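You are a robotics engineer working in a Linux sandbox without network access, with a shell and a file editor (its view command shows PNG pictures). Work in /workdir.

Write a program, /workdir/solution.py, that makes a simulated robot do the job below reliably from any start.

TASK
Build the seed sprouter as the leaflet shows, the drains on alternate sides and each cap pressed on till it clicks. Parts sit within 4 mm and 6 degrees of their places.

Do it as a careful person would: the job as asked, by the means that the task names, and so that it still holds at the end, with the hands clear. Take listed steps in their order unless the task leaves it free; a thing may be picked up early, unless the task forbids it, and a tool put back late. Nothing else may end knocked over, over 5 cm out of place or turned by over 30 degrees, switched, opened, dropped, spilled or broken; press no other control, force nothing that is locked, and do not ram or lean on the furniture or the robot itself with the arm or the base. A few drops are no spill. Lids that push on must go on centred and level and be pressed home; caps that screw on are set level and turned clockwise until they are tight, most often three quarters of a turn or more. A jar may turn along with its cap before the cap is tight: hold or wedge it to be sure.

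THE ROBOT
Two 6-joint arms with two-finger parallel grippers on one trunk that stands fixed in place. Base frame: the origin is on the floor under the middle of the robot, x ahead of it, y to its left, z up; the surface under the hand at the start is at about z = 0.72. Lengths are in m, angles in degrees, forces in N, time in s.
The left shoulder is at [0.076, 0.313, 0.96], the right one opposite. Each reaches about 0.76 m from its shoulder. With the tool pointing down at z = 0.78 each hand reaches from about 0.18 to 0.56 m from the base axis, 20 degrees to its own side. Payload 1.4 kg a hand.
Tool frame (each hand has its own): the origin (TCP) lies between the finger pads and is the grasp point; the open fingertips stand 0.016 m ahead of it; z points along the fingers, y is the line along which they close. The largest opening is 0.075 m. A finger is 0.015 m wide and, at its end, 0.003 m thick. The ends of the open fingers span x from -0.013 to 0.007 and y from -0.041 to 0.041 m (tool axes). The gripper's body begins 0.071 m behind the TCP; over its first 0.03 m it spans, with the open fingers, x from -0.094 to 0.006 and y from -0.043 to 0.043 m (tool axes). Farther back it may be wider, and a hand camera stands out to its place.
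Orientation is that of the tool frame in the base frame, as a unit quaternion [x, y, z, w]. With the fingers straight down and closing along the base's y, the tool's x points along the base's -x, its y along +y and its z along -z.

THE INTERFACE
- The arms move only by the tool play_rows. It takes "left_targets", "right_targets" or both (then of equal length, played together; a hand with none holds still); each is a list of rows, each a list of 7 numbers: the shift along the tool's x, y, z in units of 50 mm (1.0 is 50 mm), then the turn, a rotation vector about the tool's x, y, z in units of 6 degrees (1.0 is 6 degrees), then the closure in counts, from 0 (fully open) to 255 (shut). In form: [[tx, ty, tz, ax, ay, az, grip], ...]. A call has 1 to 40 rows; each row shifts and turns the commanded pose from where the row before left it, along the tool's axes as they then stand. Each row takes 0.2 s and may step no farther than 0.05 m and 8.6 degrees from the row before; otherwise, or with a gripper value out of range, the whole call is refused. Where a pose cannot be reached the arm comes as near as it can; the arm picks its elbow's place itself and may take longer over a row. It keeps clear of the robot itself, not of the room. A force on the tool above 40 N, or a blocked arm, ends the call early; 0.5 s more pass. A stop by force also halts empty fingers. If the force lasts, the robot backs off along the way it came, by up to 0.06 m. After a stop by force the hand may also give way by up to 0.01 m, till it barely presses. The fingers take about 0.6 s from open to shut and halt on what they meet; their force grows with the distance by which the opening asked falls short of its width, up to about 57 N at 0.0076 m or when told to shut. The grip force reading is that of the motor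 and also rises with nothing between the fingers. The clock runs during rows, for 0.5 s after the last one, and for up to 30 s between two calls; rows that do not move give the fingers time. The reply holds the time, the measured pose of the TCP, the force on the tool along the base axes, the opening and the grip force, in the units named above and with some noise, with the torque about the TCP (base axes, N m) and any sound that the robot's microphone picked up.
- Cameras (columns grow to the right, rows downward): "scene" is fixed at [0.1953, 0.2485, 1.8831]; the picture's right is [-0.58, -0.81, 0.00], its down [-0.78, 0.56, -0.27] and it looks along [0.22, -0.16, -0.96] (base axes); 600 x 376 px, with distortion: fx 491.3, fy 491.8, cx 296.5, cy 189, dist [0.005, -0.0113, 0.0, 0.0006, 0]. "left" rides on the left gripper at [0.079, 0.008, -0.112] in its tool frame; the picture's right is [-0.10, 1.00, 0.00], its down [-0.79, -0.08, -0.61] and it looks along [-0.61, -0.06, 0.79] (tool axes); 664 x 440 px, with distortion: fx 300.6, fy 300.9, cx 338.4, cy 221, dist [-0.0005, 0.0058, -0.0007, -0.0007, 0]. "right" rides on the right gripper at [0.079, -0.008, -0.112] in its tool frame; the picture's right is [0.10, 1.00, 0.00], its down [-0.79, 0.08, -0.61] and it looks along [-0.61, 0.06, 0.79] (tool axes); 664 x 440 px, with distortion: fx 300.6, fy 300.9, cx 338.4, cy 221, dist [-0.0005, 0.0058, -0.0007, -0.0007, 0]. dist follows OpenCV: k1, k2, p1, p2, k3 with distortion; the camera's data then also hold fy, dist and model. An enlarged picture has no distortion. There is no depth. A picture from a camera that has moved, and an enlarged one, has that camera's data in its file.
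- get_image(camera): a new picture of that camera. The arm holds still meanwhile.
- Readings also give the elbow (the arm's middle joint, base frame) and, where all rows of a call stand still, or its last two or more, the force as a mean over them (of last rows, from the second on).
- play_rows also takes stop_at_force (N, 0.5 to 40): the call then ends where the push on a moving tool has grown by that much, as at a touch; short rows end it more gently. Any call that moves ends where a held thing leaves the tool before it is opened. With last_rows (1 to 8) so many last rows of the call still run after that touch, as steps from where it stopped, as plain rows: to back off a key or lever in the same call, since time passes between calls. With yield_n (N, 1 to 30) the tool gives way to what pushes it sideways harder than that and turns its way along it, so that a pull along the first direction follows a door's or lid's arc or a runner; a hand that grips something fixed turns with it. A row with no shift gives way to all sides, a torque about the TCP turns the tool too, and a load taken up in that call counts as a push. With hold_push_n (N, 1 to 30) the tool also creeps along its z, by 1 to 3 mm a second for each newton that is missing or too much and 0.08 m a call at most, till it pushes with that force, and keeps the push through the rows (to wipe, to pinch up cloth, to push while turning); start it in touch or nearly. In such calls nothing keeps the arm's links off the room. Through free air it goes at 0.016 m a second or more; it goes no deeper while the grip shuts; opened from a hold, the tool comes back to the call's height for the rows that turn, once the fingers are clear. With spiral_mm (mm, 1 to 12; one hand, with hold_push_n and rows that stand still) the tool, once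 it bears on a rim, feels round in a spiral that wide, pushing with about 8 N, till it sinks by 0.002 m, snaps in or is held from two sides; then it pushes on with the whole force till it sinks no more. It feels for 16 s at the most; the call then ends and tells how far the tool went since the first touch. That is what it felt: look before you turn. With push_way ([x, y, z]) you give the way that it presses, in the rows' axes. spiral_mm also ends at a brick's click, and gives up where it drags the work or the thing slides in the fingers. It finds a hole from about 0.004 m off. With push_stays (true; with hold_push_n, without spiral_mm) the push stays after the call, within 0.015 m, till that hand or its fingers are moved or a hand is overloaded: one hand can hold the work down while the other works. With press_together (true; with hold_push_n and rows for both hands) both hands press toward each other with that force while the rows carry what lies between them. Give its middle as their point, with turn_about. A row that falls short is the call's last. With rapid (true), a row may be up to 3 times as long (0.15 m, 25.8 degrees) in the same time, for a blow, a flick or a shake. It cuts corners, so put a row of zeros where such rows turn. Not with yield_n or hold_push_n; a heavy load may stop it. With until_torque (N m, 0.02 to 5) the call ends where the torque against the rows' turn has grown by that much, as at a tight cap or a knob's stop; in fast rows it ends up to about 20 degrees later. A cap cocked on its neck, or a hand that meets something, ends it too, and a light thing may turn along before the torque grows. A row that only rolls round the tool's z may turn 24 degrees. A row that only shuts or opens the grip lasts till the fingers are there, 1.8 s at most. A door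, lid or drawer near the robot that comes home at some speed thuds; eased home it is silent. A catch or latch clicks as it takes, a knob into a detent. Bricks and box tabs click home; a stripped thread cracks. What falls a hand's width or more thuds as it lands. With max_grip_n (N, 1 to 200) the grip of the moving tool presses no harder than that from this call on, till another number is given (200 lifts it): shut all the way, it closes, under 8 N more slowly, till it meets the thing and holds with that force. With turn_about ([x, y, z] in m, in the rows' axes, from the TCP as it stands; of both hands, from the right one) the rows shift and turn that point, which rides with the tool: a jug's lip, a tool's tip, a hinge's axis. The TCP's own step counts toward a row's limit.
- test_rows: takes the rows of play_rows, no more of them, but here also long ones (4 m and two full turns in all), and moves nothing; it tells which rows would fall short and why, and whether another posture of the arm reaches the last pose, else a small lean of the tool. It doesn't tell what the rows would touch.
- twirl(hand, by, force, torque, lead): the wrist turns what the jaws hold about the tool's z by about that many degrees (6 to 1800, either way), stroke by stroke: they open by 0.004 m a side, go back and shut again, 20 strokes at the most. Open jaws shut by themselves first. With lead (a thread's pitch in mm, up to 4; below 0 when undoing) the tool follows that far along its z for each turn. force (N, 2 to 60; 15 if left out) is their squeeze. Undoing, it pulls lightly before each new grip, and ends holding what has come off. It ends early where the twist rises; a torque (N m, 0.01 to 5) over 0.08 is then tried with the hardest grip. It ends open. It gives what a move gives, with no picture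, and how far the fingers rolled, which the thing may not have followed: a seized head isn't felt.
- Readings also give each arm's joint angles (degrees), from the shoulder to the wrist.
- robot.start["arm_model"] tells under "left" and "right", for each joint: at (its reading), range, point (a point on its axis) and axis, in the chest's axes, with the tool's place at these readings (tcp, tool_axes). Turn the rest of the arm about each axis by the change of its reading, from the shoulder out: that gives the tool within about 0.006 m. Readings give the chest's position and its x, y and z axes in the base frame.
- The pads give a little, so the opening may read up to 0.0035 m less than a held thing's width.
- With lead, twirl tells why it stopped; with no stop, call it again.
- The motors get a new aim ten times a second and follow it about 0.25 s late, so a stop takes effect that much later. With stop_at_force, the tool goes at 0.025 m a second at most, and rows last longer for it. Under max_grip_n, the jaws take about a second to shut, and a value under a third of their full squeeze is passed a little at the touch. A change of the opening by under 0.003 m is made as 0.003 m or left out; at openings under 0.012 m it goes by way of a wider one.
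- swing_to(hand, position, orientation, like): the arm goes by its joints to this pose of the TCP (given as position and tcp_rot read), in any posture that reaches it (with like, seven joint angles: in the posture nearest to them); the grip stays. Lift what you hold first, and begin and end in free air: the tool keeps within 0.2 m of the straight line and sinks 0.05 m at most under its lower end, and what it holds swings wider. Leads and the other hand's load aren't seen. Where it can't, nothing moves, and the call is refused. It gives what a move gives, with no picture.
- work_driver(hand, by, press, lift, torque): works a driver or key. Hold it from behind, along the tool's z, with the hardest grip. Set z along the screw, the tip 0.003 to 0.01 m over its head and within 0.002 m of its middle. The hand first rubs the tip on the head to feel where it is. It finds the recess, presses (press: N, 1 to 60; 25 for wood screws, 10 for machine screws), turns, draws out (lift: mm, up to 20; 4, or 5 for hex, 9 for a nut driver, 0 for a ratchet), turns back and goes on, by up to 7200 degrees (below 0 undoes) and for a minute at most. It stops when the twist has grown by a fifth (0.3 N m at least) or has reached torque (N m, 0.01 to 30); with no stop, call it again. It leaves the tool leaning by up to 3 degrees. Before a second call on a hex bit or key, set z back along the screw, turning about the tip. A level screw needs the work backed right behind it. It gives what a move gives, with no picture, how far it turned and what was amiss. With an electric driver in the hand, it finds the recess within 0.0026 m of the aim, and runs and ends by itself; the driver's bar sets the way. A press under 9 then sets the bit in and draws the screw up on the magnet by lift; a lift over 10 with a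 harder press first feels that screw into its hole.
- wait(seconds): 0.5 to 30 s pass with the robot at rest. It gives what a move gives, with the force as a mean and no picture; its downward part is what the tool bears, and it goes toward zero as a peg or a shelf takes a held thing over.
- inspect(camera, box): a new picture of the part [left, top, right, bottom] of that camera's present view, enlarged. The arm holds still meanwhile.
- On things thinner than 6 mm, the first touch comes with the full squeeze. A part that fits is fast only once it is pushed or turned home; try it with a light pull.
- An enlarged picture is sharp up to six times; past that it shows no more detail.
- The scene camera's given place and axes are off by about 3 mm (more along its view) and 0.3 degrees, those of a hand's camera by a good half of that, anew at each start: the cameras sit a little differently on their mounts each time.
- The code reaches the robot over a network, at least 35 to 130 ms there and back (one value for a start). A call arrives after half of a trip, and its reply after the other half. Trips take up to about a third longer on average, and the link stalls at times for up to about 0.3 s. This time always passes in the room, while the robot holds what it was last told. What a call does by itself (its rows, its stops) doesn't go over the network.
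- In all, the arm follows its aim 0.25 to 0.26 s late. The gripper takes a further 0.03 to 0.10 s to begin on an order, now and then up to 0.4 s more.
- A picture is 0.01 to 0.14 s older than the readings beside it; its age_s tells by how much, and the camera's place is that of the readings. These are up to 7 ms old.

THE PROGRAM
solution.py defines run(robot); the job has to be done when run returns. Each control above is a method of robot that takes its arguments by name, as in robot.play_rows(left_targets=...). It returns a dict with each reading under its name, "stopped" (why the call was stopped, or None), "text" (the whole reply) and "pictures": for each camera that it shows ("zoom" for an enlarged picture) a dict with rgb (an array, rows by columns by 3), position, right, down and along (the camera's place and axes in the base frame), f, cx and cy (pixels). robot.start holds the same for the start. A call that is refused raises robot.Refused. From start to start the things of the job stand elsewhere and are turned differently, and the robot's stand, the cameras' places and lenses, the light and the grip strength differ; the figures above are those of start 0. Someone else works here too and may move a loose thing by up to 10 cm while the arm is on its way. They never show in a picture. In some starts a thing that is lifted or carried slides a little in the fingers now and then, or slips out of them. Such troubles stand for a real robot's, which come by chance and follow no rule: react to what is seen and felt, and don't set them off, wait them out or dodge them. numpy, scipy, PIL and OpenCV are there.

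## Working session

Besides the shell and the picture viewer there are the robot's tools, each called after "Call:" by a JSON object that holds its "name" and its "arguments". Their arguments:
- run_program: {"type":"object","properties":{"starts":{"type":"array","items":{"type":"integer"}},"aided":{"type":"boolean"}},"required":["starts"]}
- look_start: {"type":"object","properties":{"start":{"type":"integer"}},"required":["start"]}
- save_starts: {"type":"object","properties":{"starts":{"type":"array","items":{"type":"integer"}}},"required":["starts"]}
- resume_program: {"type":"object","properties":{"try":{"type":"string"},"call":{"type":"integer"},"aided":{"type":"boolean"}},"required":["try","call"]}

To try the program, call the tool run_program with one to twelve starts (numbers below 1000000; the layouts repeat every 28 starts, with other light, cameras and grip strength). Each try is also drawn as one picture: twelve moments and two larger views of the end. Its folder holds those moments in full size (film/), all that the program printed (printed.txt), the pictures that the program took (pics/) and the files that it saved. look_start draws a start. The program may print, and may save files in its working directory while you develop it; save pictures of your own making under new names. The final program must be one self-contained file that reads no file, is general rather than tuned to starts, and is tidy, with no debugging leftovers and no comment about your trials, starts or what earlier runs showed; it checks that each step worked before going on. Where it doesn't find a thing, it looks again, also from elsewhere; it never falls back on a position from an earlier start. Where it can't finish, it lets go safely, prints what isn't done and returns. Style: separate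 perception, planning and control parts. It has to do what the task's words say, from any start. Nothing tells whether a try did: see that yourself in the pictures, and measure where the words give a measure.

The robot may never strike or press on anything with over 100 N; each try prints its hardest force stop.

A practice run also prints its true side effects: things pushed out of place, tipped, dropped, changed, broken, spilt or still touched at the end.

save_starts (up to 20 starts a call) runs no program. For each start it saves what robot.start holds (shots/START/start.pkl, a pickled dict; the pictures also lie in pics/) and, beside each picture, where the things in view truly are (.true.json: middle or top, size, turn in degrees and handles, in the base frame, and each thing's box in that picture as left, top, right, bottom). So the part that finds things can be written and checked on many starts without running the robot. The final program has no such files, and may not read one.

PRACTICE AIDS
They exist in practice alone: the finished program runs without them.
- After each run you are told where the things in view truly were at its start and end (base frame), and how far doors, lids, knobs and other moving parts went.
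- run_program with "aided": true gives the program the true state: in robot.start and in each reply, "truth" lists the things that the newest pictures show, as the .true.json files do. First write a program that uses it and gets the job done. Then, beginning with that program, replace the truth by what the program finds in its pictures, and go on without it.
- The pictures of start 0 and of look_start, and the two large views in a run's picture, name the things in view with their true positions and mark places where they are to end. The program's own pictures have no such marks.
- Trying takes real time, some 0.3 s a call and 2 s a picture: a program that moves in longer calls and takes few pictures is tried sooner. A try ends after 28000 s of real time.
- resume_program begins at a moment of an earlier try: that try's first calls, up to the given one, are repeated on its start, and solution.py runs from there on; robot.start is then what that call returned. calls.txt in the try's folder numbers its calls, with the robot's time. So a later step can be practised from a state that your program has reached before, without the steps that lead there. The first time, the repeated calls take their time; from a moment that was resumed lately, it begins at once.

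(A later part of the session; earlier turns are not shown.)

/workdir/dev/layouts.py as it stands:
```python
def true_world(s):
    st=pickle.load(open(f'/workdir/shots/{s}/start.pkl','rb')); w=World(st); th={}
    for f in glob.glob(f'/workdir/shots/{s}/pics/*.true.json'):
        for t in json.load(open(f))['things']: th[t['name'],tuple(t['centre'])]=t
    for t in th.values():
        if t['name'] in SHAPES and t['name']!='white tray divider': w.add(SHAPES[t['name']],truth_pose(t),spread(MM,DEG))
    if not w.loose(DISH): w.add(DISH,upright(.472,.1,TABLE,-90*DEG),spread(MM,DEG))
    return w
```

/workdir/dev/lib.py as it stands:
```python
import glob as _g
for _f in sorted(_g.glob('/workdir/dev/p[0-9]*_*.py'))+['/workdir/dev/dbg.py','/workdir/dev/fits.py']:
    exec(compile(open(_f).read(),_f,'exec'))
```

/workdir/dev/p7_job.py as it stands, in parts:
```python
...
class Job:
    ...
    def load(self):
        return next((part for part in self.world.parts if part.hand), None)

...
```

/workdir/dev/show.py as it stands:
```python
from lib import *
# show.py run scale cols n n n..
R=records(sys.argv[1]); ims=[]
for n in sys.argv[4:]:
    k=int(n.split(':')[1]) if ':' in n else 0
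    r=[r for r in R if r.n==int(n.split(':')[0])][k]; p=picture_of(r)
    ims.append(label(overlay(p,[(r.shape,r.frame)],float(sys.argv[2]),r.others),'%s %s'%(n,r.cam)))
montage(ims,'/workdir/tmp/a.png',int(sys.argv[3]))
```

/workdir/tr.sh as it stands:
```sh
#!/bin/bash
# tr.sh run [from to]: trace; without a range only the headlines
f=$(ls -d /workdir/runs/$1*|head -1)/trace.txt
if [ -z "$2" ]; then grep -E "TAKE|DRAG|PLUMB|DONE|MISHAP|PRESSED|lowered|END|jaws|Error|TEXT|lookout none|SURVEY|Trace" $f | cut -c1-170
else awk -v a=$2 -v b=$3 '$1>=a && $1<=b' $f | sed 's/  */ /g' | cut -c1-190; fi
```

View /workdir/tmp/a.png

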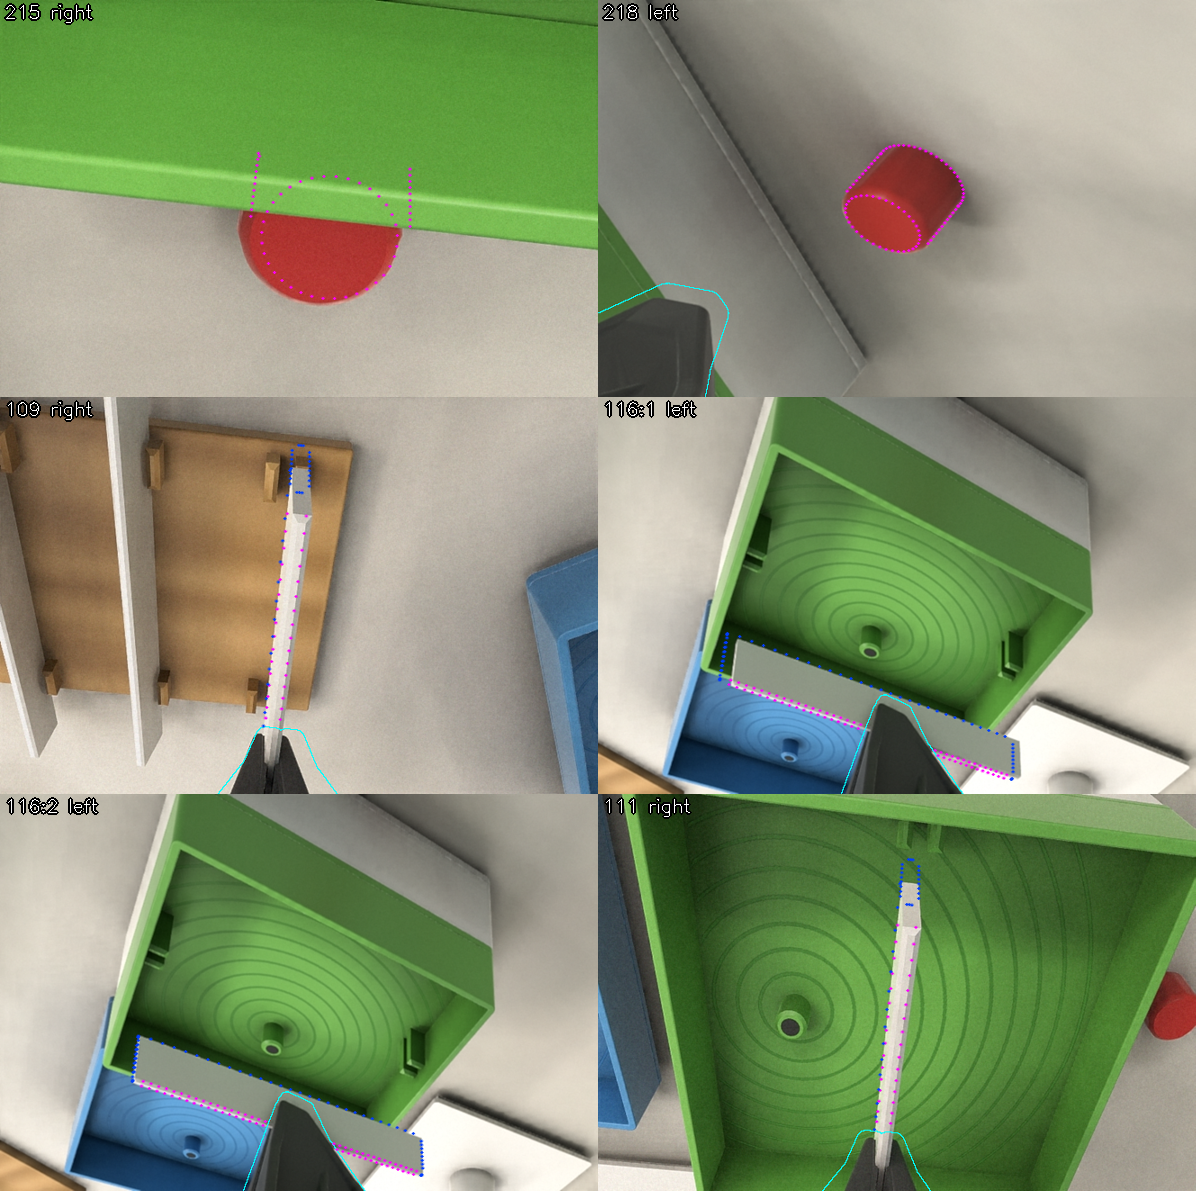

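```bash
cd /workdir && ./tr.sh 017_start12 | head -70; ./tr.sh 017_start12 0 70 | grep -v "fit\|play\|loosen"
```

```text
  61   51.8 SURVEY missing [] errors ['[-6.0 2.0 -5.3|0.7 2.0 -2.5]', '[-3.3 0.8 -2.5|3.2 8.7 -0.3]']
  61   51.8 TAKE seed tray (455,270,-0.0 y-80.7 t0.1) left lean 0 cost 1.0 
  69   60.1 MISHAP the seed tray is not where it was
  77   60.1 TAKE seed tray (361,272,0.0 y-80.2 t0.0) left lean 0 cost 1.0 
  95   86.3   PLUMB [0. 0.]
 104   96.6   lowered [-1.0 -0.1 0.7|-0.0 -0.1 -0.2] lag 2.2
 110   99.8 MISHAP the seed tray does not sit right
 110   99.8 TAKE seed tray (465,100,37.7 y-89.5 t3.2) left lean 0 cost 1.0 RELAY
 132  132.1   lowered [-1.3 -0.1 -0.7|-0.1 -0.1 -0.2] lag 1.5
 135  135.5 TAKE seed tray (299,241,0.0 y-90.2 t0.0) left lean 0 cost 1.0 
 149  154.2   PLUMB [0. 0.]
 152  154.2 MISHAP the seed tray is not seen in the fingers as expected
 160  167.8   lowered [-0.8 -0.1 -0.1|-0.3 0.1 -0.4] lag 2.3
 163  171.2 TAKE seed tray (300,240,0.0 y-90.4 t0.0) left lean 0 cost 1.0 
 179  192.8   PLUMB [0. 0.]
 194  210.9   lowered [-0.2 -2.0 0.4|-0.2 -0.1 -0.1] lag 1.8
 200  214.1 MISHAP the seed tray does not sit right
 200  214.1 TAKE seed tray (463,98,37.6 y-89.7 t3.4) left lean 0 cost 1.0 RELAY
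 223  248.3   lowered [-0.6 0.7 -1.4|-0.1 0.3 -0.1] lag 2.8
 226  251.7 TAKE seed tray (300,241,-0.0 y-90.2 t0.0) left lean 0 cost 1.0 
 239  269.2   PLUMB [0. 0.]
 254  286.1   lowered [0.5 -2.5 -3.0|-0.5 0.1 0.1] lag 2.2
 260  289.4 MISHAP the seed tray does not sit right
 260  289.4 TAKE seed tray (462,96,38.2 y-90.0 t2.8) left lean 0 cost 1.0 RELAY
 279  315.8   lowered [-0.7 0.5 -1.5|0.3 -0.1 -0.2] lag 2.8
 282  319.2 TAKE seed tray (300,241,-0.0 y-90.2 t0.0) left lean 0 cost 1.0 
 295  336.4   PLUMB [0. 0.]
 305  346.4   lowered [1.1 0.5 -0.1|0.1 -0.2 -0.0] lag 1.7
 311  349.9 DONE seed tray rel [0.5 -1.0 -1.3|-1.7 -0.2 -0.2] at (461,98,37.6 y-89.9 t1.3)
 311  349.9 TAKE divider (438,-259,7.9 y97.4 t0.0) right lean 38 cost 3.0 
 315  358.5 MISHAP the divider holder is not where it was
 328  366.0 TAKE divider (434,-259,8.0 y97.1 t0.0) right lean 30 cost 2.3 
 371  413.4 MISHAP the seed tray is not where it was
 373  418.1    TEXT stops so far: 1, the hardest at 40 N / stopped in row 3 (right hand): the force on the tool passed its limit at 40 N (the readings are from after the 
 373  418.1 MISHAP the left arm was stopped: stopped in row 3 (right hand): the force on the tool passed its limit at 40 N (the readings are from after the stop); the com
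 374  421.3    TEXT stops so far: 1, the hardest at 40 N
 375  422.5    TEXT stops so far: 1, the hardest at 40 N
 377  426.8    TEXT stops so far: 1, the hardest at 40 N
 381  429.2    TEXT stops so far: 1, the hardest at 40 N
 382  431.0    TEXT stops so far: 1, the hardest at 40 N
 385  433.4    TEXT stops so far: 1, the hardest at 40 N
 388  435.6    TEXT stops so far: 1, the hardest at 40 N
 389  437.6    TEXT stops so far: 1, the hardest at 40 N
 393  437.6 MISHAP the seed tray is not where it was
 394  441.8    TEXT right hand out of reach, approached as far as the arm can: row 7 (row 7: the arm can't take that pose from this posture; short by 0.004 m and 0.0 degr
 394  441.8 MISHAP the right arm was stopped: stopped in row 7 (right hand): the force on the tool passed its limit at 40 N (the readings are from after the stop); the co
 395  444.7    TEXT stops so far: 2, the hardest at 40 N
 396  449.5    TEXT stops so far: 2, the hardest at 40 N
 399  452.5    TEXT stops so far: 2, the hardest at 40 N
 400  454.3    TEXT stops so far: 2, the hardest at 40 N
 401  455.3    TEXT stops so far: 2, the hardest at 40 N
 402  456.3    TEXT stops so far: 2, the hardest at 40 N
 402  456.3   lowered [-2.8 0.7 3.0|0.7 1.2 0.7] lag 6.5
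 403  457.1    TEXT stops so far: 3, the hardest at 40 N / stopped in row 1 (right hand): the force on the tool passed its limit at 40 N (the readings are from after the 
 403  457.1 MISHAP the right arm was stopped: stopped in row 1 (right hand): the force on the tool passed its limit at 40 N (the readings are from after the stop); the co
 404  459.1    TEXT stops so far: 3, the hardest at 40 N
 404  459.1 TAKE divider (297,101,3.0 y-179.3 t1.4) left lean 10 cost 1.2 
 405  464.1    TEXT stops so far: 3, the hardest at 40 N
 406  465.3    TEXT stops so far: 3, the hardest at 40 N
 407  470.0    TEXT stops so far: 3, the hardest at 40 N
 408  470.0 MISHAP the divider is not where it was
 416  472.5    TEXT stops so far: 3, the hardest at 40 N
 417  473.7    TEXT stops so far: 3, the hardest at 40 N
 418  476.3    TEXT stops so far: 3, the hardest at 40 N
 421  479.5    TEXT stops so far: 3, the hardest at 40 N
 422  480.7    TEXT stops so far: 3, the hardest at 40 N
 423  483.5    TEXT stops so far: 3, the hardest at 40 N
 427  486.9    TEXT stops so far: 3, the hardest at 40 N
 428  488.7    TEXT stops so far: 3, the hardest at 40 N
 432  491.7    TEXT stops so far: 3, the hardest at 40 N
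 6 8.7 ADD seed tray (453,263,0.0 y-78.2 t0.0)
 7 8.7 ADD drip dish (470,106,0.0 y2.6 t0.0)
 8 8.7 ADD siphon cap (608,343,0.0 y0.0 t0.0)
 11 13.2 ADD water tray (457,-54,0.0 y-88.9 t0.0)
 12 13.2 ADD seed tray (519,448,0.0 y82.4 t0.0)
 14 13.2 ADD siphon cap (635,537,0.0 y-0.0 t0.0)
 15 13.2 ADD siphon cap (648,462,0.0 y-0.0 t0.0)
 16 13.2 ADD siphon cap (694,490,0.0 y-0.0 t0.0)
 21 18.6 ADD vent cap (240,525,0.0 y-0.0 t0.0)
 24 22.8 ADD seed tray (526,613,0.0 y-102.5 t0.0)
 28 27.3 ADD lid (638,-97,0.0 y4.6 t0.0)
 54 47.8 ADD divider holder (506,-225,0.0 y95.9 t0.0)
 61 51.8 SURVEY missing [] errors ['[-6.0 2.0 -5.3|0.7 2.0 -2.5]', '[-3.3 0.8 -2.5|3.2 8.7 -0.3]']
 61 51.8 TAKE seed tray (455,270,-0.0 y-80.7 t0.1) left lean 0 cost 1.0 
 69 60.1 MISHAP the seed tray is not where it was
```

View /workdir/runs/017_start12/film.png

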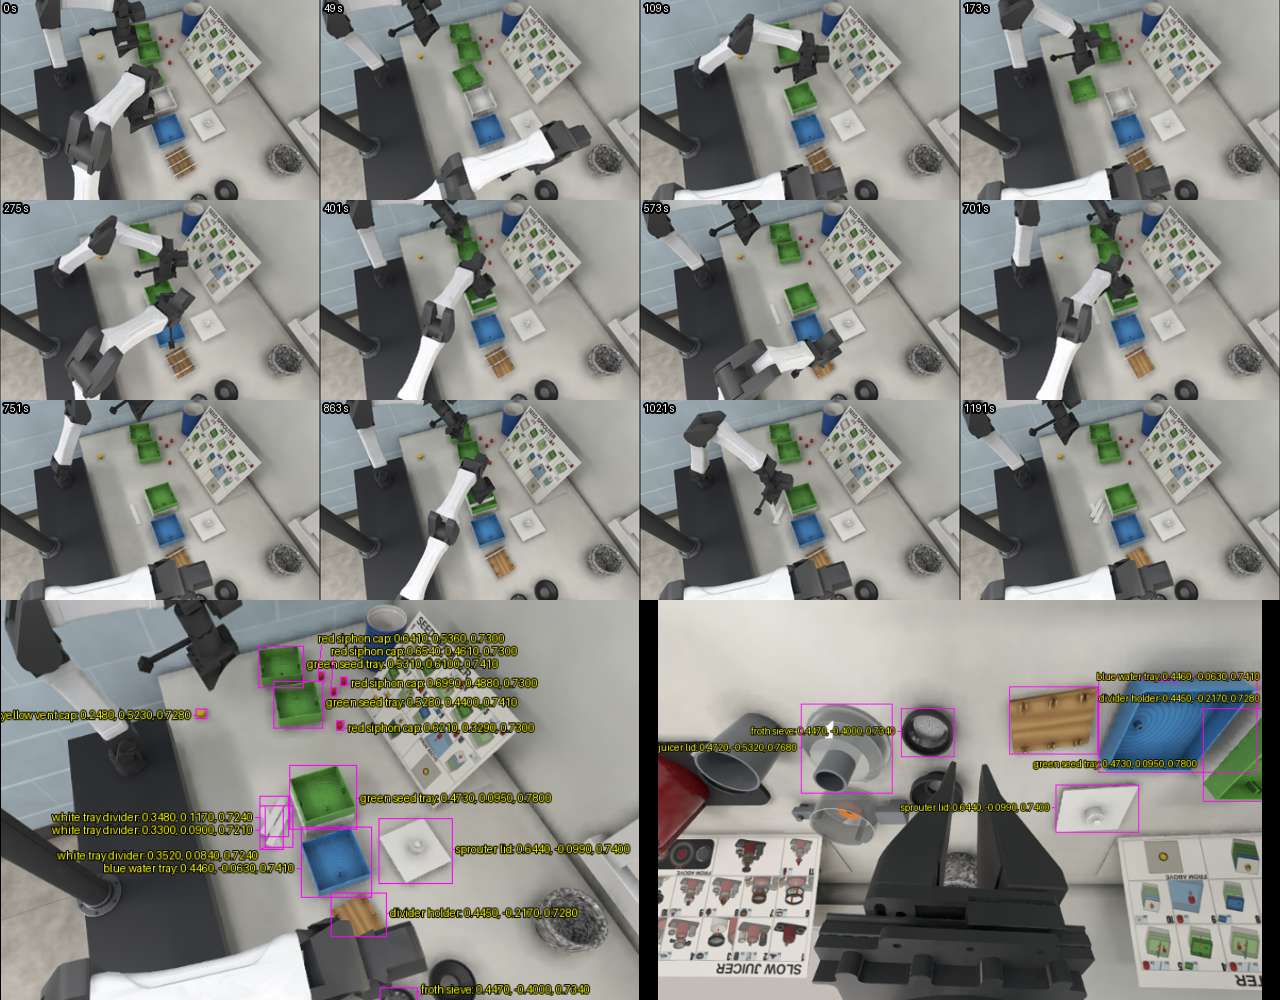

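```bash
cd /workdir && ./tr.sh 017_start12 28 112 | grep -v loosen | cut -c1-140
```

```text
 28 27.3 fit l x4.3 lid n104 m0.98 0.66 r0.00 [0.4 -1.5 -0.9|0.0 0.0 0.0] sd [4.0 5.2 5.3|0.9 0.9 1.9]
 28 27.3 ADD lid (638,-97,0.0 y4.6 t0.0)
 29 27.3 fit l x3.3 drip dish n117 m0.98 0.53 r0.00 [0.7 -0.2 -0.9|-0.2 -0.0 0.0] sd [3.9 3.4 2.0|0.4 0.4 1.0]
 30 30.9 play l 7 d=174.2 g255 (406.0 52.4 285.2) F [-4.1, 3.5, -2.6] o=0.0 
 31 30.9 fit l x1.0 divider holder n348 m0.44 0.43 r0.00 [-5.2 -5.3 -4.7|0.8 0.8 1.0] sd [4.4 6.6 5.2|0.9 0.9 3.0]
 31 30.9 fit l x1.0 divider holder n343 m0.48 0.40 r0.00 [0.6 -5.1 -3.1|-0.1 -0.8 1.7] sd [4.3 5.7 4.6|0.9 0.9 3.0]
 32 30.9 fit l x3.9 divider holder n338 m0.28 0.31 r0.00 [1.4 -1.7 -4.1|-0.4 0.5 0.7] sd [1.6 4.1 3.9|0.9 0.9 1.2]
 33 30.9 fit l x3.3 drip dish n116 m0.93 0.46 r0.00 [-0.9 -2.2 0.4|-0.3 0.2 0.2] sd [5.3 5.1 3.0|0.9 0.9 0.9]
 34 30.9 fit l x2.7 water tray n176 m0.95 0.77 r0.80 [0.3 0.4 0.5|-0.1 -0.0 0.0] sd [2.3 1.2 1.5|0.5 0.5 0.6]
 35 35.5 play l 12 d=323.0 g255 (291.1 335.8 275.7) F [2.5, -0.3, 1.3] o=0.0 
 36 37.1 play r 5 d=64.7 g255 (291.9 -277.7 287.1) F [-2.5, -1.4, -2.2] o=0.0 
 38 37.1 fit r x2.6 water tray n176 m0.35 0.20 r0.04 [12.5 -2.9 10.1|-0.5 -4.2 1.2] sd [33.4 28.2 23.8|4.5 4.7 5.0]
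 39 37.1 fit r x2.6 drip dish n176 m0.37 0.22 r0.00 [11.6 1.7 6.4|-0.2 -4.7 2.7] sd [42.5 29.3 35.2|4.5 4.7 5.0]
 40 40.5 play r 8 d=146.5 g255 (249.2 -141.4 280.2) F [2.7, 0.9, 1.6] o=0.0 
 41 40.5 fit r x1.0 divider holder n281 m0.52 0.53 r0.00 [18.5 7.5 -28.5|7.9 2.1 1.3] sd [19.7 4.5 23.5|4.6 4.7 3.0]
 42 40.5 fit r x3.8 divider holder n283 m0.30 0.37 r0.00 [-4.0 -0.6 4.2|1.6 0.9 1.5] sd [9.5 2.0 10.8|3.0 2.5 2.1]
 42 40.5 fit r x1.0 divider holder n345 m0.81 0.67 r0.00 [-31.0 7.9 27.7|2.9 -0.1 0.2] sd [21.9 4.3 24.9|4.6 4.7 3.0]
 43 40.5 fit r x3.4 divider holder n347 m0.74 0.43 r0.00 [-0.5 0.0 0.8|0.7 -4.8 -0.1] sd [4.8 1.1 5.2|2.3 2.7 0.9]
 44 40.5 fit r x2.9 lid n104 m0.26 0.16 r0.00 [-18.8 19.5 0.3|3.0 0.4 1.5] sd [26.8 42.3 34.6|4.6 4.7 5.0]
 45 44.3 play r 8 d=186.5 g255 (430.5 -98.3 279.7) F [-5.1, -2.5, -2.7] o=0.0 
 46 44.3 fit r x1.0 divider holder n206 m0.56 0.44 r0.00 [2.2 -9.6 -15.6|0.5 1.9 -0.9] sd [7.7 4.0 14.3|4.6 4.7 3.0]
 47 44.3 fit r x4.2 divider holder n203 m0.51 0.39 r0.00 [2.9 -1.3 -8.8|-0.0 -4.0 0.5] sd [4.5 1.4 7.4|2.9 4.4 1.5]
 48 44.3 fit r x2.5 water tray n118 m0.17 0.04 r0.04 [7.8 -14.0 -2.6|-1.4 -1.4 -1.8] sd [26.9 25.9 12.0|4.6 4.7 4.9]
 49 44.3 fit r x2.0 drip dish n176 m0.34 0.17 r0.00 [21.6 14.9 10.4|0.1 -4.1 0.8] sd [31.2 26.0 21.2|4.6 4.7 4.9]
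 50 47.8 play r 8 d=210.1 g255 (478.4 -301.2 278.9) F [4.2, -0.4, 1.8] o=0.0 
 51 47.8 fit r x1.0 divider holder n226 m0.47 0.55 r0.00 [0.6 8.6 -10.8|2.8 -2.6 1.4] sd [6.1 5.3 13.3|4.5 4.7 3.0]
 52 47.8 fit r x4.2 divider holder n227 m0.30 0.28 r0.00 [2.0 1.4 -3.5|-1.2 2.9 0.3] sd [3.4 2.2 7.4|3.4 2.6 1.6]
 52 47.8 fit r x1.0 divider holder n300 m0.48 0.25 r0.00 [-7.1 1.5 14.3|-2.7 -0.8 1.5] sd [6.8 6.0 14.4|4.5 4.7 3.0]
 53 47.8 fit r x3.6 divider holder n295 m0.33 0.17 r0.00 [-2.8 -0.9 0.1|-1.8 -1.6 0.9] sd [3.8 2.6 6.2|2.3 4.0 1.5]
 53 47.8 fit r x1.0 divider holder n275 m0.88 0.67 r0.00 [-9.9 6.5 7.7|-2.3 -8.7 0.2] sd [6.5 4.9 13.2|4.5 4.7 3.0]
 54 47.8 fit r x3.8 divider holder n279 m0.89 0.75 r0.00 [0.5 0.8 -2.6|0.7 -1.4 -0.2] sd [3.0 1.8 5.1|2.1 4.1 1.3]
 54 47.8 ADD divider holder (506,-225,0.0 y95.9 t0.0)
 55 47.8 fit r x3.6 lid n104 m0.49 0.26 r0.00 [12.3 -10.6 5.8|0.7 -1.9 -3.3] sd [20.8 18.3 3.0|0.5 1.1 4.9]
 56 51.8 play r 8 d=194.3 g255 (289.0 -338.3 272.6) F [2.5, 0.4, 0.8] o=0.0 
 57 51.8 fit s x4.1 seed tray n176 m0.97 0.78 r0.96 [14.4 2.2 -5.1|0.1 -0.2 -0.2] sd [10.6 10.9 7.5|0.5 0.5 1.0]
 58 51.8 fit s x4.4 drip dish n176 m0.93 0.55 r0.00 [0.1 1.3 -1.7|0.1 -0.0 0.0] sd [1.2 1.8 2.5|0.3 0.4 0.4]
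 59 51.8 fit s x4.1 water tray n176 m0.98 0.85 r0.83 [0.3 0.9 -1.2|0.2 -0.0 0.0] sd [1.3 1.3 2.1|0.3 0.3 0.4]
 60 51.8 fit s x4.7 seed tray n176 m0.97 0.87 r0.90 [-0.1 0.0 -0.0|0.1 -0.0 0.0] sd [1.1 1.0 1.3|0.3 0.3 0.4]
 61 51.8 fit s x4.7 seed tray n176 m0.94 0.86 r0.96 [-0.1 0.3 -0.4|0.1 -0.0 0.1] sd [1.3 1.1 1.1|0.3 0.3 0.5]
 61 51.8 SURVEY missing [] errors ['[-6.0 2.0 -5.3|0.7 2.0 -2.5]', '[-3.3 0.8 -2.5|3.2 8.7 -0.3]']
 61 51.8 TAKE seed tray (455,270,-0.0 y-80.7 t0.1) left lean 0 cost 1.0 
 62 54.8 play l 2 d=0.0 g194 (291.1 336.1 275.4) F [-1.3, -0.7, -1.3] o=18.1 
 63 57.2 play l 9 d=232.1 g194 (453.4 333.4 114.7) F [-4.1, 0.1, 0.3] o=18.1 
 64 57.2 fit l x1.7 seed tray n163 m0.93 0.77 r0.86 [-3.0 0.3 -0.9|0.2 0.3 -0.1] sd [4.6 4.1 3.7|1.1 1.1 1.2]
 65 57.2 fit l x1.9 drip dish n76 m0.97 0.66 r0.00 [0.2 0.1 -0.4|0.2 -0.1 0.1] sd [1.1 0.7 1.2|0.5 0.4 0.4]
 66 57.2 fit l x6.0 siphon cap n40 m0.89 0.00 r0.00 [-0.5 -0.2 -0.5|-0.1 0.1 -0.0] sd [1.3 1.1 1.1|0.4 0.4 0.5]
 67 57.2 fit l x2.3 seed tray n113 m0.90 0.77 r0.90 [0.0 0.0 0.2|0.0 -0.1 -0.0] sd [1.0 0.7 1.2|0.4 0.4 0.3]
 68 60.1 play l 8 d=43.7 g194 (451.9 327.9 71.3) F [-0.1, -0.7, 1.6] o=18.1 
 69 60.1 fit l x1.5 seed tray n154 m0.10 0.19 r0.02 [0.6 0.1 0.6|-0.0 -0.3 -0.4] sd [2.1 1.9 1.9|0.6 0.7 0.6]
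 69 60.1 fit l x1.5 seed tray n155 m0.10 0.16 r0.02 [0.3 -1.4 -0.9|0.3 -0.4 -1.6] sd [4.7 4.6 1.9|0.7 0.7 2.9]
 69 60.1 MISHAP the seed tray is not where it was
 72 60.1 fit r x3.5 divider holder n348 m0.91 0.76 r0.00 [-1.2 -14.3 9.8|0.1 -0.9 -0.6] sd [8.6 12.7 6.9|1.4 1.6 1.3]
 73 60.1 fit r x3.6 water tray n176 m0.95 0.81 r0.87 [-7.7 0.1 2.2|0.2 -0.2 1.7] sd [10.3 9.4 1.2|0.5 0.5 1.8]
 74 60.1 fit s x0.8 seed tray n176 m0.83 0.77 r0.08 [1.3 -0.8 -0.4|-0.0 0.1 -2.4] sd [4.0 4.1 1.2|0.2 0.3 3.0]
 75 60.1 fit s x4.5 seed tray n176 m0.96 0.67 r0.10 [-0.1 0.4 0.0|0.1 0.0 0.1] sd [2.2 2.6 1.2|0.2 0.3 2.2]
 75 60.1 fit s x4.5 seed tray n176 m0.96 0.67 r0.10 [-0.0 0.1 -0.1|0.0 0.0 0.0] sd [1.0 1.0 1.0|0.5 0.5 0.5]
 75 60.1 fit s x4.5 seed tray n176 m0.96 0.70 r0.10 [0.0 0.1 -0.1|0.1 -0.0 0.0] sd [1.0 1.0 1.0|0.5 0.5 0.5]
 75 60.1 fit s x4.5 seed tray n176 m0.96 0.70 r0.11 [-0.0 0.1 -0.1|0.1 0.0 0.0] sd [1.0 1.0 1.0|0.5 0.5 0.5]
 75 60.1 fit s x4.5 seed tray n176 m0.96 0.83 r0.93 [0.0 0.2 -0.1|0.1 -0.0 0.0] sd [1.0 1.0 1.0|0.5 0.5 0.5]
 75 60.1 ADD seed tray (361,272,0.0 y-80.2 t0.0)
 76 60.1 fit s x4.7 divider holder n297 m0.89 0.68 r0.00 [1.4 2.3 -1.1|0.3 -0.0 0.0] sd [1.3 1.0 1.5|0.3 0.3 0.5]
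 77 60.1 fit s x4.2 water tray n176 m0.98 0.85 r0.83 [-0.1 -0.2 0.2|0.1 -0.0 -0.1] sd [0.5 0.6 1.1|0.3 0.3 0.3]
 77 60.1 TAKE seed tray (361,272,0.0 y-80.2 t0.0) left lean 0 cost 1.0 
 78 65.0 play r 2 d=14.1 g255 (292.8 -351.0 279.6) F [-1.1, 0.2, -1.6] o=0.0 
 79 66.7 play l 5 d=102.9 g194 (356.1 331.6 107.9) F [2.6, 1.4, -1.2] o=18.1 
 80 66.7 fit l x1.7 seed tray n160 m0.90 0.79 r0.85 [-1.7 2.4 0.2|0.3 0.1 0.2] sd [3.7 3.5 3.0|1.0 1.0 1.1]
 81 66.7 fit s x4.7 seed tray n132 m0.96 0.83 r0.91 [-0.0 -0.1 0.2|0.1 -0.0 -0.0] sd [0.5 0.7 0.8|0.2 0.3 0.3]
 82 69.1 play l 7 d=36.1 g194 (357.3 334.4 75.4) F [0.1, -1.2, 1.2] o=18.1 
 83 69.1 fit l x1.5 seed tray n156 m0.91 0.79 r0.84 [-0.7 0.8 -0.5|0.0 0.2 -0.0] sd [2.1 1.9 1.9|0.7 0.7 0.7]
 84 71.3 play l 7 d=34.1 g194 (357.4 335.8 40.8) F [0.0, 0.1, 1.4] o=18.1 
 85 71.3 fit l x1.3 seed tray n135 m0.91 0.68 r0.84 [-0.5 0.4 0.0|-0.0 0.1 -0.1] sd [1.9 1.7 1.9|0.7 0.7 0.6]
 86 73.3 play l 6 d=1.8 g194 (354.7 333.3 41.5) F [-0.9, 0.2, 1.7] o=18.1 
 87 75.1 play l 6 d=2.3 g194 (355.3 335.3 40.4) F [-0.5, -0.1, 1.6] o=18.1 
 88 75.1 fit l x1.4 seed tray n134 m0.91 0.67 r0.85 [-0.0 0.1 -0.0|0.0 0.0 0.1] sd [1.1 1.0 1.1|0.5 0.5 0.4]
 89 76.5 play l 2 d=0.0 g255 (355.8 335.1 40.0) F [-2.6, -0.6, 1.4] o=2.5 
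 90 78.7 play l 8 d=70.0 g255 (355.2 335.9 109.4) F [0.4, -0.5, -2.2] o=2.5 
 91 78.7 fit l x1.3 seed tray n109 m0.92 0.74 r0.84 [0.0 0.6 0.1|0.1 0.1 0.0] sd [1.9 2.1 1.9|0.8 1.4 0.7]
 91 78.7 held off plan [-0.4 0.0 -1.2|-0.0 0.2 -0.0]
 91 78.7 INSTALL seed tray on (466,103,0.0 y0.3 t0.0)
 92 81.1 play l 8 d=209.5 g255 (472.4 161.7 113.7) F [-3.8, 1.0, -1.7] o=2.5 
 93 81.1 fit l x1.3 seed tray n110 m0.92 0.74 r0.85 [-0.1 0.1 0.0|0.1 0.0 0.1] sd [0.6 0.6 0.7|0.5 0.4 0.3]
 93 81.1 lookout [ -1. -245. 242.]
 94 86.3 play r 16 d=414.8 g255 (522.8 -27.9 234.8) F [-3.9, -1.4, -0.8] o=0.0 
 95 86.3 fit r x3.2 drip dish n53 m0.52 0.53 r0.00 [5.4 6.0 8.6|0.1 -1.7 0.7] sd [8.4 7.6 5.5|1.4 1.4 1.2]
 95 86.3 fit r x3.2 drip dish n54 m0.51 0.51 r0.00 [5.9 12.7 3.6|1.3 -1.1 2.1] sd [9.4 8.7 5.5|1.4 1.4 3.1]
 95 86.3 PLUMB [0. 0.]
 95 86.3 bring to 35.0 from [1.9 -0.6 33.7|0.7 -0.6 0.0]
 96 86.3 fit r x2.2 drip dish n64 m0.59 0.52 r0.00 [0.4 -0.2 -0.6|-0.4 0.0 0.2] sd [1.0 1.2 1.6|0.8 0.7 0.6]
 96 86.3 fit r x2.2 drip dish n63 m0.85 0.63 r0.00 [-0.6 1.2 -0.2|0.1 -0.7 1.7] sd [4.4 4.4 1.6|0.8 0.7 2.9]
 96 86.3 fit r x2.2 seed tray n166 m0.83 0.87 r0.86 [-0.7 4.4 -5.7|-4.3 -2.5 0.0] sd [3.7 3.6 3.7|1.3 1.2 1.2]
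 96 86.3 fit r x2.2 seed tray n166 m0.84 0.87 r0.86 [-0.7 4.4 -5.7|-4.3 -2.6 0.0] sd [6.7 3.7 5.6|1.4 7.2 1.4]
 96 86.3 bring to 21.0 from [2.6 1.4 30.7|-1.9 -2.4 -1.8]
 97 88.8 play l 7 d=8.8 g255 (468.4 160.6 108.5) F [-2.3, 1.8, -0.9] o=2.5 
 98 90.7 play l 6 d=3.2 g255 (469.4 160.1 104.4) F [-3.4, 1.2, 0.3] o=2.5 
 99 90.7 fit r x2.3 drip dish n56 m0.85 0.26 r0.00 [0.2 -0.7 1.2|0.2 0.1 -0.1] sd [1.1 1.2 1.2|0.6 0.5 0.6]
 99 90.7 fit r x2.3 drip dish n56 m0.86 0.36 r0.00 [0.6 -1.6 0.7|-0.5 -0.1 -0.3] sd [4.4 4.4 1.2|0.6 0.6 2.9]
 99 90.7 fit r x2.3 seed tray n164 m0.91 0.84 r0.89 [0.8 0.7 -0.3|-0.5 -0.5 -0.0] sd [1.8 1.8 1.8|0.6 0.7 0.7]
 99 90.7 bring to 11.0 from [0.6 1.6 19.5|-0.1 0.0 0.3]
 100 92.5 play l 5 d=8.5 g255 (469.9 158.2 96.3) F [3.4, -1.3, -0.6] o=2.5 
 101 94.3 play l 6 d=0.8 g255 (468.5 157.6 96.7) F [2.8, -1.2, 0.0] o=2.5 
 102 94.3 fit r x2.4 drip dish n50 m0.80 0.20 r0.00 [0.6 -0.1 0.3|0.1 0.0 -0.0] sd [1.1 1.2 1.1|0.6 0.5 0.5]
 102 94.3 fit r x2.4 drip dish n50 m0.79 0.21 r0.00 [0.6 -0.2 0.5|0.1 0.0 -0.1] sd [4.4 4.4 1.2|0.6 0.5 2.9]
 102 94.3 fit r x2.4 seed tray n164 m0.89 0.80 r0.89 [0.4 0.6 -0.5|-0.2 -0.1 0.1] sd [1.2 1.3 1.2|0.5 0.5 0.5]
 102 94.3 LOWER from [-0.5 -0.5 11.5|-0.1 -0.1 0.0] in hand (-0,-64,-683.0 y117.8 t179.7)
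 103 95.5 play l 2 d=7.0 g255 (468.3 158.0 90.6) F [-0.5, 0.3, 0.5] o=2.5 
 104 96.6 play l 2 d=6.1 g255 (468.3 158.1 85.8) F [-1.4, 0.6, 3.2] o=2.5 
 104 96.6 lowered [-1.0 -0.1 0.7|-0.0 -0.1 -0.2] lag 2.2
 105 96.6 fit r x2.5 drip dish n22 m0.99 0.62 r0.00 [-0.5 0.8 0.7|0.4 -0.1 0.1] sd [1.1 1.2 1.1|0.6 0.5 0.5]
 105 96.6 fit r x2.5 seed tray n164 m0.91 0.83 r0.91 [1.0 -1.0 1.1|-0.7 -0.3 -0.2] sd [1.3 1.3 1.3|0.5 0.5 0.5]
 105 96.6 let go at [-0.2 -0.8 1.5|-0.6 -0.2 -0.3]
 106 98.0 play l 2 d=0.0 g207 (468.6 158.1 83.6) F [0.2, 0.9, 0.5] o=14.4 
 107 99.8 play l 6 d=45.0 g207 (468.3 159.1 126.0) F [1.7, -1.1, -1.2] o=14.4 
 108 99.8 fit r x3.7 drip dish n22 m0.99 0.31 r0.00 [-0.4 -0.8 -0.5|-0.4 -0.0 0.1] sd [1.2 1.1 1.2|0.5 0.5 0.5]
 109 99.8 fit r x2.5 seed tray n176 m0.93 0.89 r0.91 [1.4 -1.6 -3.9|-2.7 -1.5 -1.1] sd [1.6 1.6 1.6|1.5 1.5 1.5]
 110 99.8 fit l x1.6 seed tray n156 m0.94 0.81 r0.84 [1.4 -1.1 1.3|0.5 0.2 -0.1] sd [2.3 2.2 2.1|0.8 0.8 0.8]
 110 99.8 MISHAP the seed tray does not sit right
 110 99.8 TAKE seed tray (465,100,37.7 y-89.5 t3.2) left lean 0 cost 1.0 RELAY
 111 108.5 play r 15 d=400.2 g255 (301.5 -343.3 281.0) F [2.0, -0.1, 1.2] o=0.0 
 112 109.5 play l 2 d=0.0 g194 (469.2 159.1 127.2) F [-0.8, -0.2, -0.5] o=17.5 
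```

```bash
cd /workdir/dev && rm -f ../tmp/a.png && python3 show.py 017_start12 0.68 3 38 95 96:1 96:2 102:0 105:1 108 109 110; cd ..; ./tr.sh 017_start12 112 125 | grep -v loosen | cut -c1-140
```

```text
 112 109.5 play l 2 d=0.0 g194 (469.2 159.1 127.2) F [-0.8, -0.2, -0.5] o=17.5 
 113 110.5 play l 2 d=24.1 g194 (470.8 157.5 149.3) F [7.1, -2.7, 0.2] o=17.5 
 114 110.5 fit l x1.7 seed tray n160 m0.93 0.81 r0.84 [1.7 -0.8 0.5|0.2 0.1 -0.0] sd [1.7 1.6 1.5|0.6 0.6 0.5]
 115 110.5 fit l x2.2 water tray n103 m0.48 0.24 r0.12 [0.9 -0.2 0.4|-0.0 -0.7 -0.2] sd [1.8 1.5 1.7|0.6 0.6 0.6]
 115 110.5 fit l x2.2 water tray n98 m0.95 0.74 r0.81 [1.5 -2.5 6.0|-2.5 -1.2 0.2] sd [4.6 4.5 1.7|0.6 0.6 2.9]
 116 113.0 play l 7 d=38.8 g194 (471.7 160.2 115.0) F [-0.3, 0.6, 0.6] o=17.5 
 117 113.0 fit l x1.5 seed tray n156 m0.92 0.71 r0.86 [-1.0 0.3 -0.4|0.9 0.5 -0.1] sd [2.2 2.0 2.0|0.7 0.7 0.7]
 118 115.3 play l 7 d=35.0 g194 (471.3 157.6 79.4) F [2.6, -0.7, 0.6] o=17.5 
 119 117.1 play l 6 d=2.2 g194 (472.5 159.5 81.0) F [-0.4, 0.4, -0.7] o=17.5 
 120 117.1 fit l x1.4 seed tray n140 m0.91 0.69 r0.84 [-0.7 1.0 0.0|0.4 0.2 0.0] sd [1.8 1.7 1.8|0.7 0.6 0.6]
 121 119.1 play l 6 d=2.0 g194 (470.4 160.8 78.9) F [-0.8, 0.7, 1.1] o=17.5 
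 122 119.1 fit l x1.4 seed tray n136 m0.90 0.68 r0.84 [-0.3 -0.3 0.6|0.2 0.1 -0.1] sd [0.8 0.8 0.8|0.4 0.4 0.4]
 123 120.5 play l 2 d=0.0 g255 (470.3 160.6 78.9) F [1.0, 0.0, 0.6] o=2.5 
 124 122.7 play l 8 d=70.0 g255 (469.3 162.6 145.1) F [0.1, 0.6, -2.8] o=2.5 
 125 122.7 fit l x1.3 seed tray n109 m0.91 0.76 r0.83 [-0.3 0.1 0.4|0.1 0.0 0.1] sd [1.9 0.8 1.8|0.7 1.5 0.7]
 125 122.7 held off plan [-0.2 0.0 -1.6|-0.0 -0.0 -0.1]
```

View /workdir/tmp/a.png

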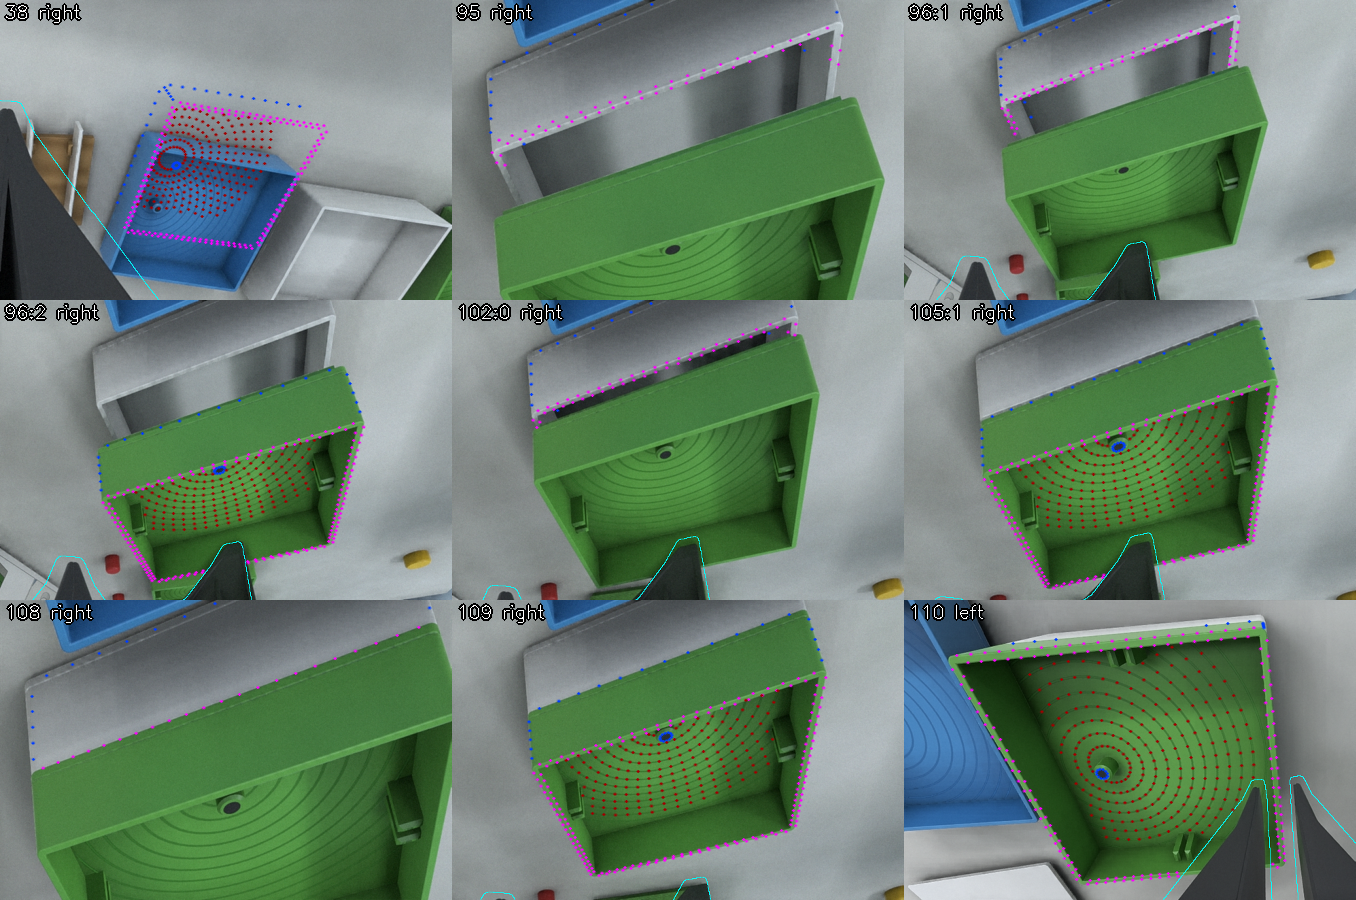

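```bash
cd /workdir && cat dev/k1.py | head -20; ls shots | head -30; ls shots/4 shots/4/pics; python3 -c "
import json,glob
d=json.load(open(glob.glob('/workdir/shots/4/pics/*scene.true.json')[0])); print(type(d)); print(json.dumps(d)[:900])"; sed -n 1,25p dev/t4.py; head -5 runs/017_start12/calls.txt
```

```text
from lib import *
def plays(run):
    d=glob.glob(f'/workdir/runs/{run}*')[0]
    P,S=pickle.loads(zlib.decompress(open(d+'/plays.bin','rb').read()))
    rd=lambda r,h: pose(Rotation.from_quat(r[h+'_tcp_rot']).as_matrix(),r[h+'_position'])
    cmd={h:rd(S,h) for h in HANDS}; out=[]
    for n,k,r in P:
        h='left' if 'left_targets' in k else 'right'
        for row in k[h+'_targets']:
            cmd[h]=cmd[h]@pose(rot(np.array(row[3:6])*6*DEG),np.array(row[:3])*50*MM)
        if r['stopped']: cmd[h]=rd(r,h)
        out.append((n,h,cmd[h].copy(),rd(r,h),np.array(r[h+'_force']),np.array(r[h+'_torque']),np.array(r[h+'_joint angles'])*DEG))
    return out
if __name__=='__main__':
  for run in sys.argv[1:]:
    tr=open(glob.glob(f'/workdir/runs/{run}*')[0]+'/trace.txt').read().split('\n')
    marks=[(int(l.split()[0]),l.split()[2:]) for l in tr if 'CASE' in l or 'TOP' in l]
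    D={p[0]:p for p in plays(run)}
    for i,(n,m) in enumerate(marks):
        if m[0]!='CASE': continue
0
1
10
11
12
13
2
3
4
5
6
7
8
9
shots/4:
pics
start.pkl

shots/4/pics:
000_left.json
000_left.png
000_left.true.json
000_right.json
000_right.png
000_right.true.json
000_scene.json
000_scene.png
000_scene.true.json
<class 'dict'>
{"time_s": 0.0, "things": [{"name": "green seed tray", "centre": [0.254, 0.091, 0.741], "size": [0.13, 0.13, 0.042], "yaw": 12.0, "tilt": 0, "foot_top_z": [0.72, 0.762], "box": [238, 127, 279, 171]}, {"name": "white tray divider", "centre": [0.33, -0.352, 0.739], "size": [0.003, 0.122, 0.022], "yaw": -121.0, "tilt": 0, "foot_top_z": [0.728, 0.75], "box": [252, 273, 304, 310]}, {"name": "green seed tray", "centre": [0.358, 0.318, 0.741], "size": [0.13, 0.13, 0.042], "yaw": -96.0, "tilt": 0, "foot_top_z": [0.72, 0.762], "box": [281, 86, 328, 117]}, {"name": "white tray divider", "centre": [0.31, -0.386, 0.739], "size": [0.003, 0.122, 0.022], "yaw": -121.0, "tilt": 0, "foot_top_z": [0.728, 0.75], "box": [240, 288, 292, 326]}, {"name": "green seed tray", "centre": [0.415, 0.487, 0.741], "size": [0.13, 0.13, 0.042], "yaw": -72.0, "tilt": 0, "foot_top_z": [0.72, 0.762]}, {"name": "white tray d
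from lib import *
exec(open('layouts.py').read())
def put(w,h,T): w.read[h]=T
REST={h:viewpoint(h,*PARKED) for h in HANDS}
for s in map(int,sys.argv[1:]):
    t0=time.time()
    w=true_world(s); P=Planner(w); P.mark_ground(); top=w.loose(DISH)[0]; top.built=True
    for h in HANDS: put(w,h,REST[h]); w.opening[h]=0.0
    out=[]; later=[(TOWER,top.frame)]
    for sh,side in LEAFLET:
        for p in w.loose():
            if p.shape.colour!='wood' and not P.within_reach(p.shape,p.frame,later):
                c=P.rescue(p,later); tag='rescue'
                if not c and p.shape in (LID,*CAPS): c=P.drag(p,later); tag='drag'
                out.append('[%s %s %s]'%(tag,p.shape.name,c and '%s%.1f/%d'%(c.hand[0],c.cost,round(math.acos(-c.grasp[2,2])/DEG))))
                if c: p.frame=c.seat.frame
        seat=seat_on(top,sh,side); src,c=P.fetch(sh,seat); tag=''
        if not c: out.append('FAIL '+sh.name); continue
        p=src.part
        if src.rest: p.shape=src.rest; p=w.add(sh,src.frame,spread(MM,DEG))
        if c.seat.base is None:
            p.frame=c.seat.frame; c2=P.carry(sh,p.frame,seat,w.bodies([p])); tag='R%.1f/%d:'%(c.cost,round(math.acos(-c.grasp[2,2])/DEG)); c=c2
        h=c.hand; o=other_hand(h); lean=math.acos(-c.grasp[2,2])/DEG
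        w.opening[h]=grasps_of(sh).approach
        T=shifted(p.frame@c.grasp,0.07*UP); r1=P.route(h,T); put(w,h,T)
1 1.4 s play_rows
2 3.0 s play_rows
3 6.2 s play_rows
4 8.7 s play_rows
5 8.8 s get_image
```

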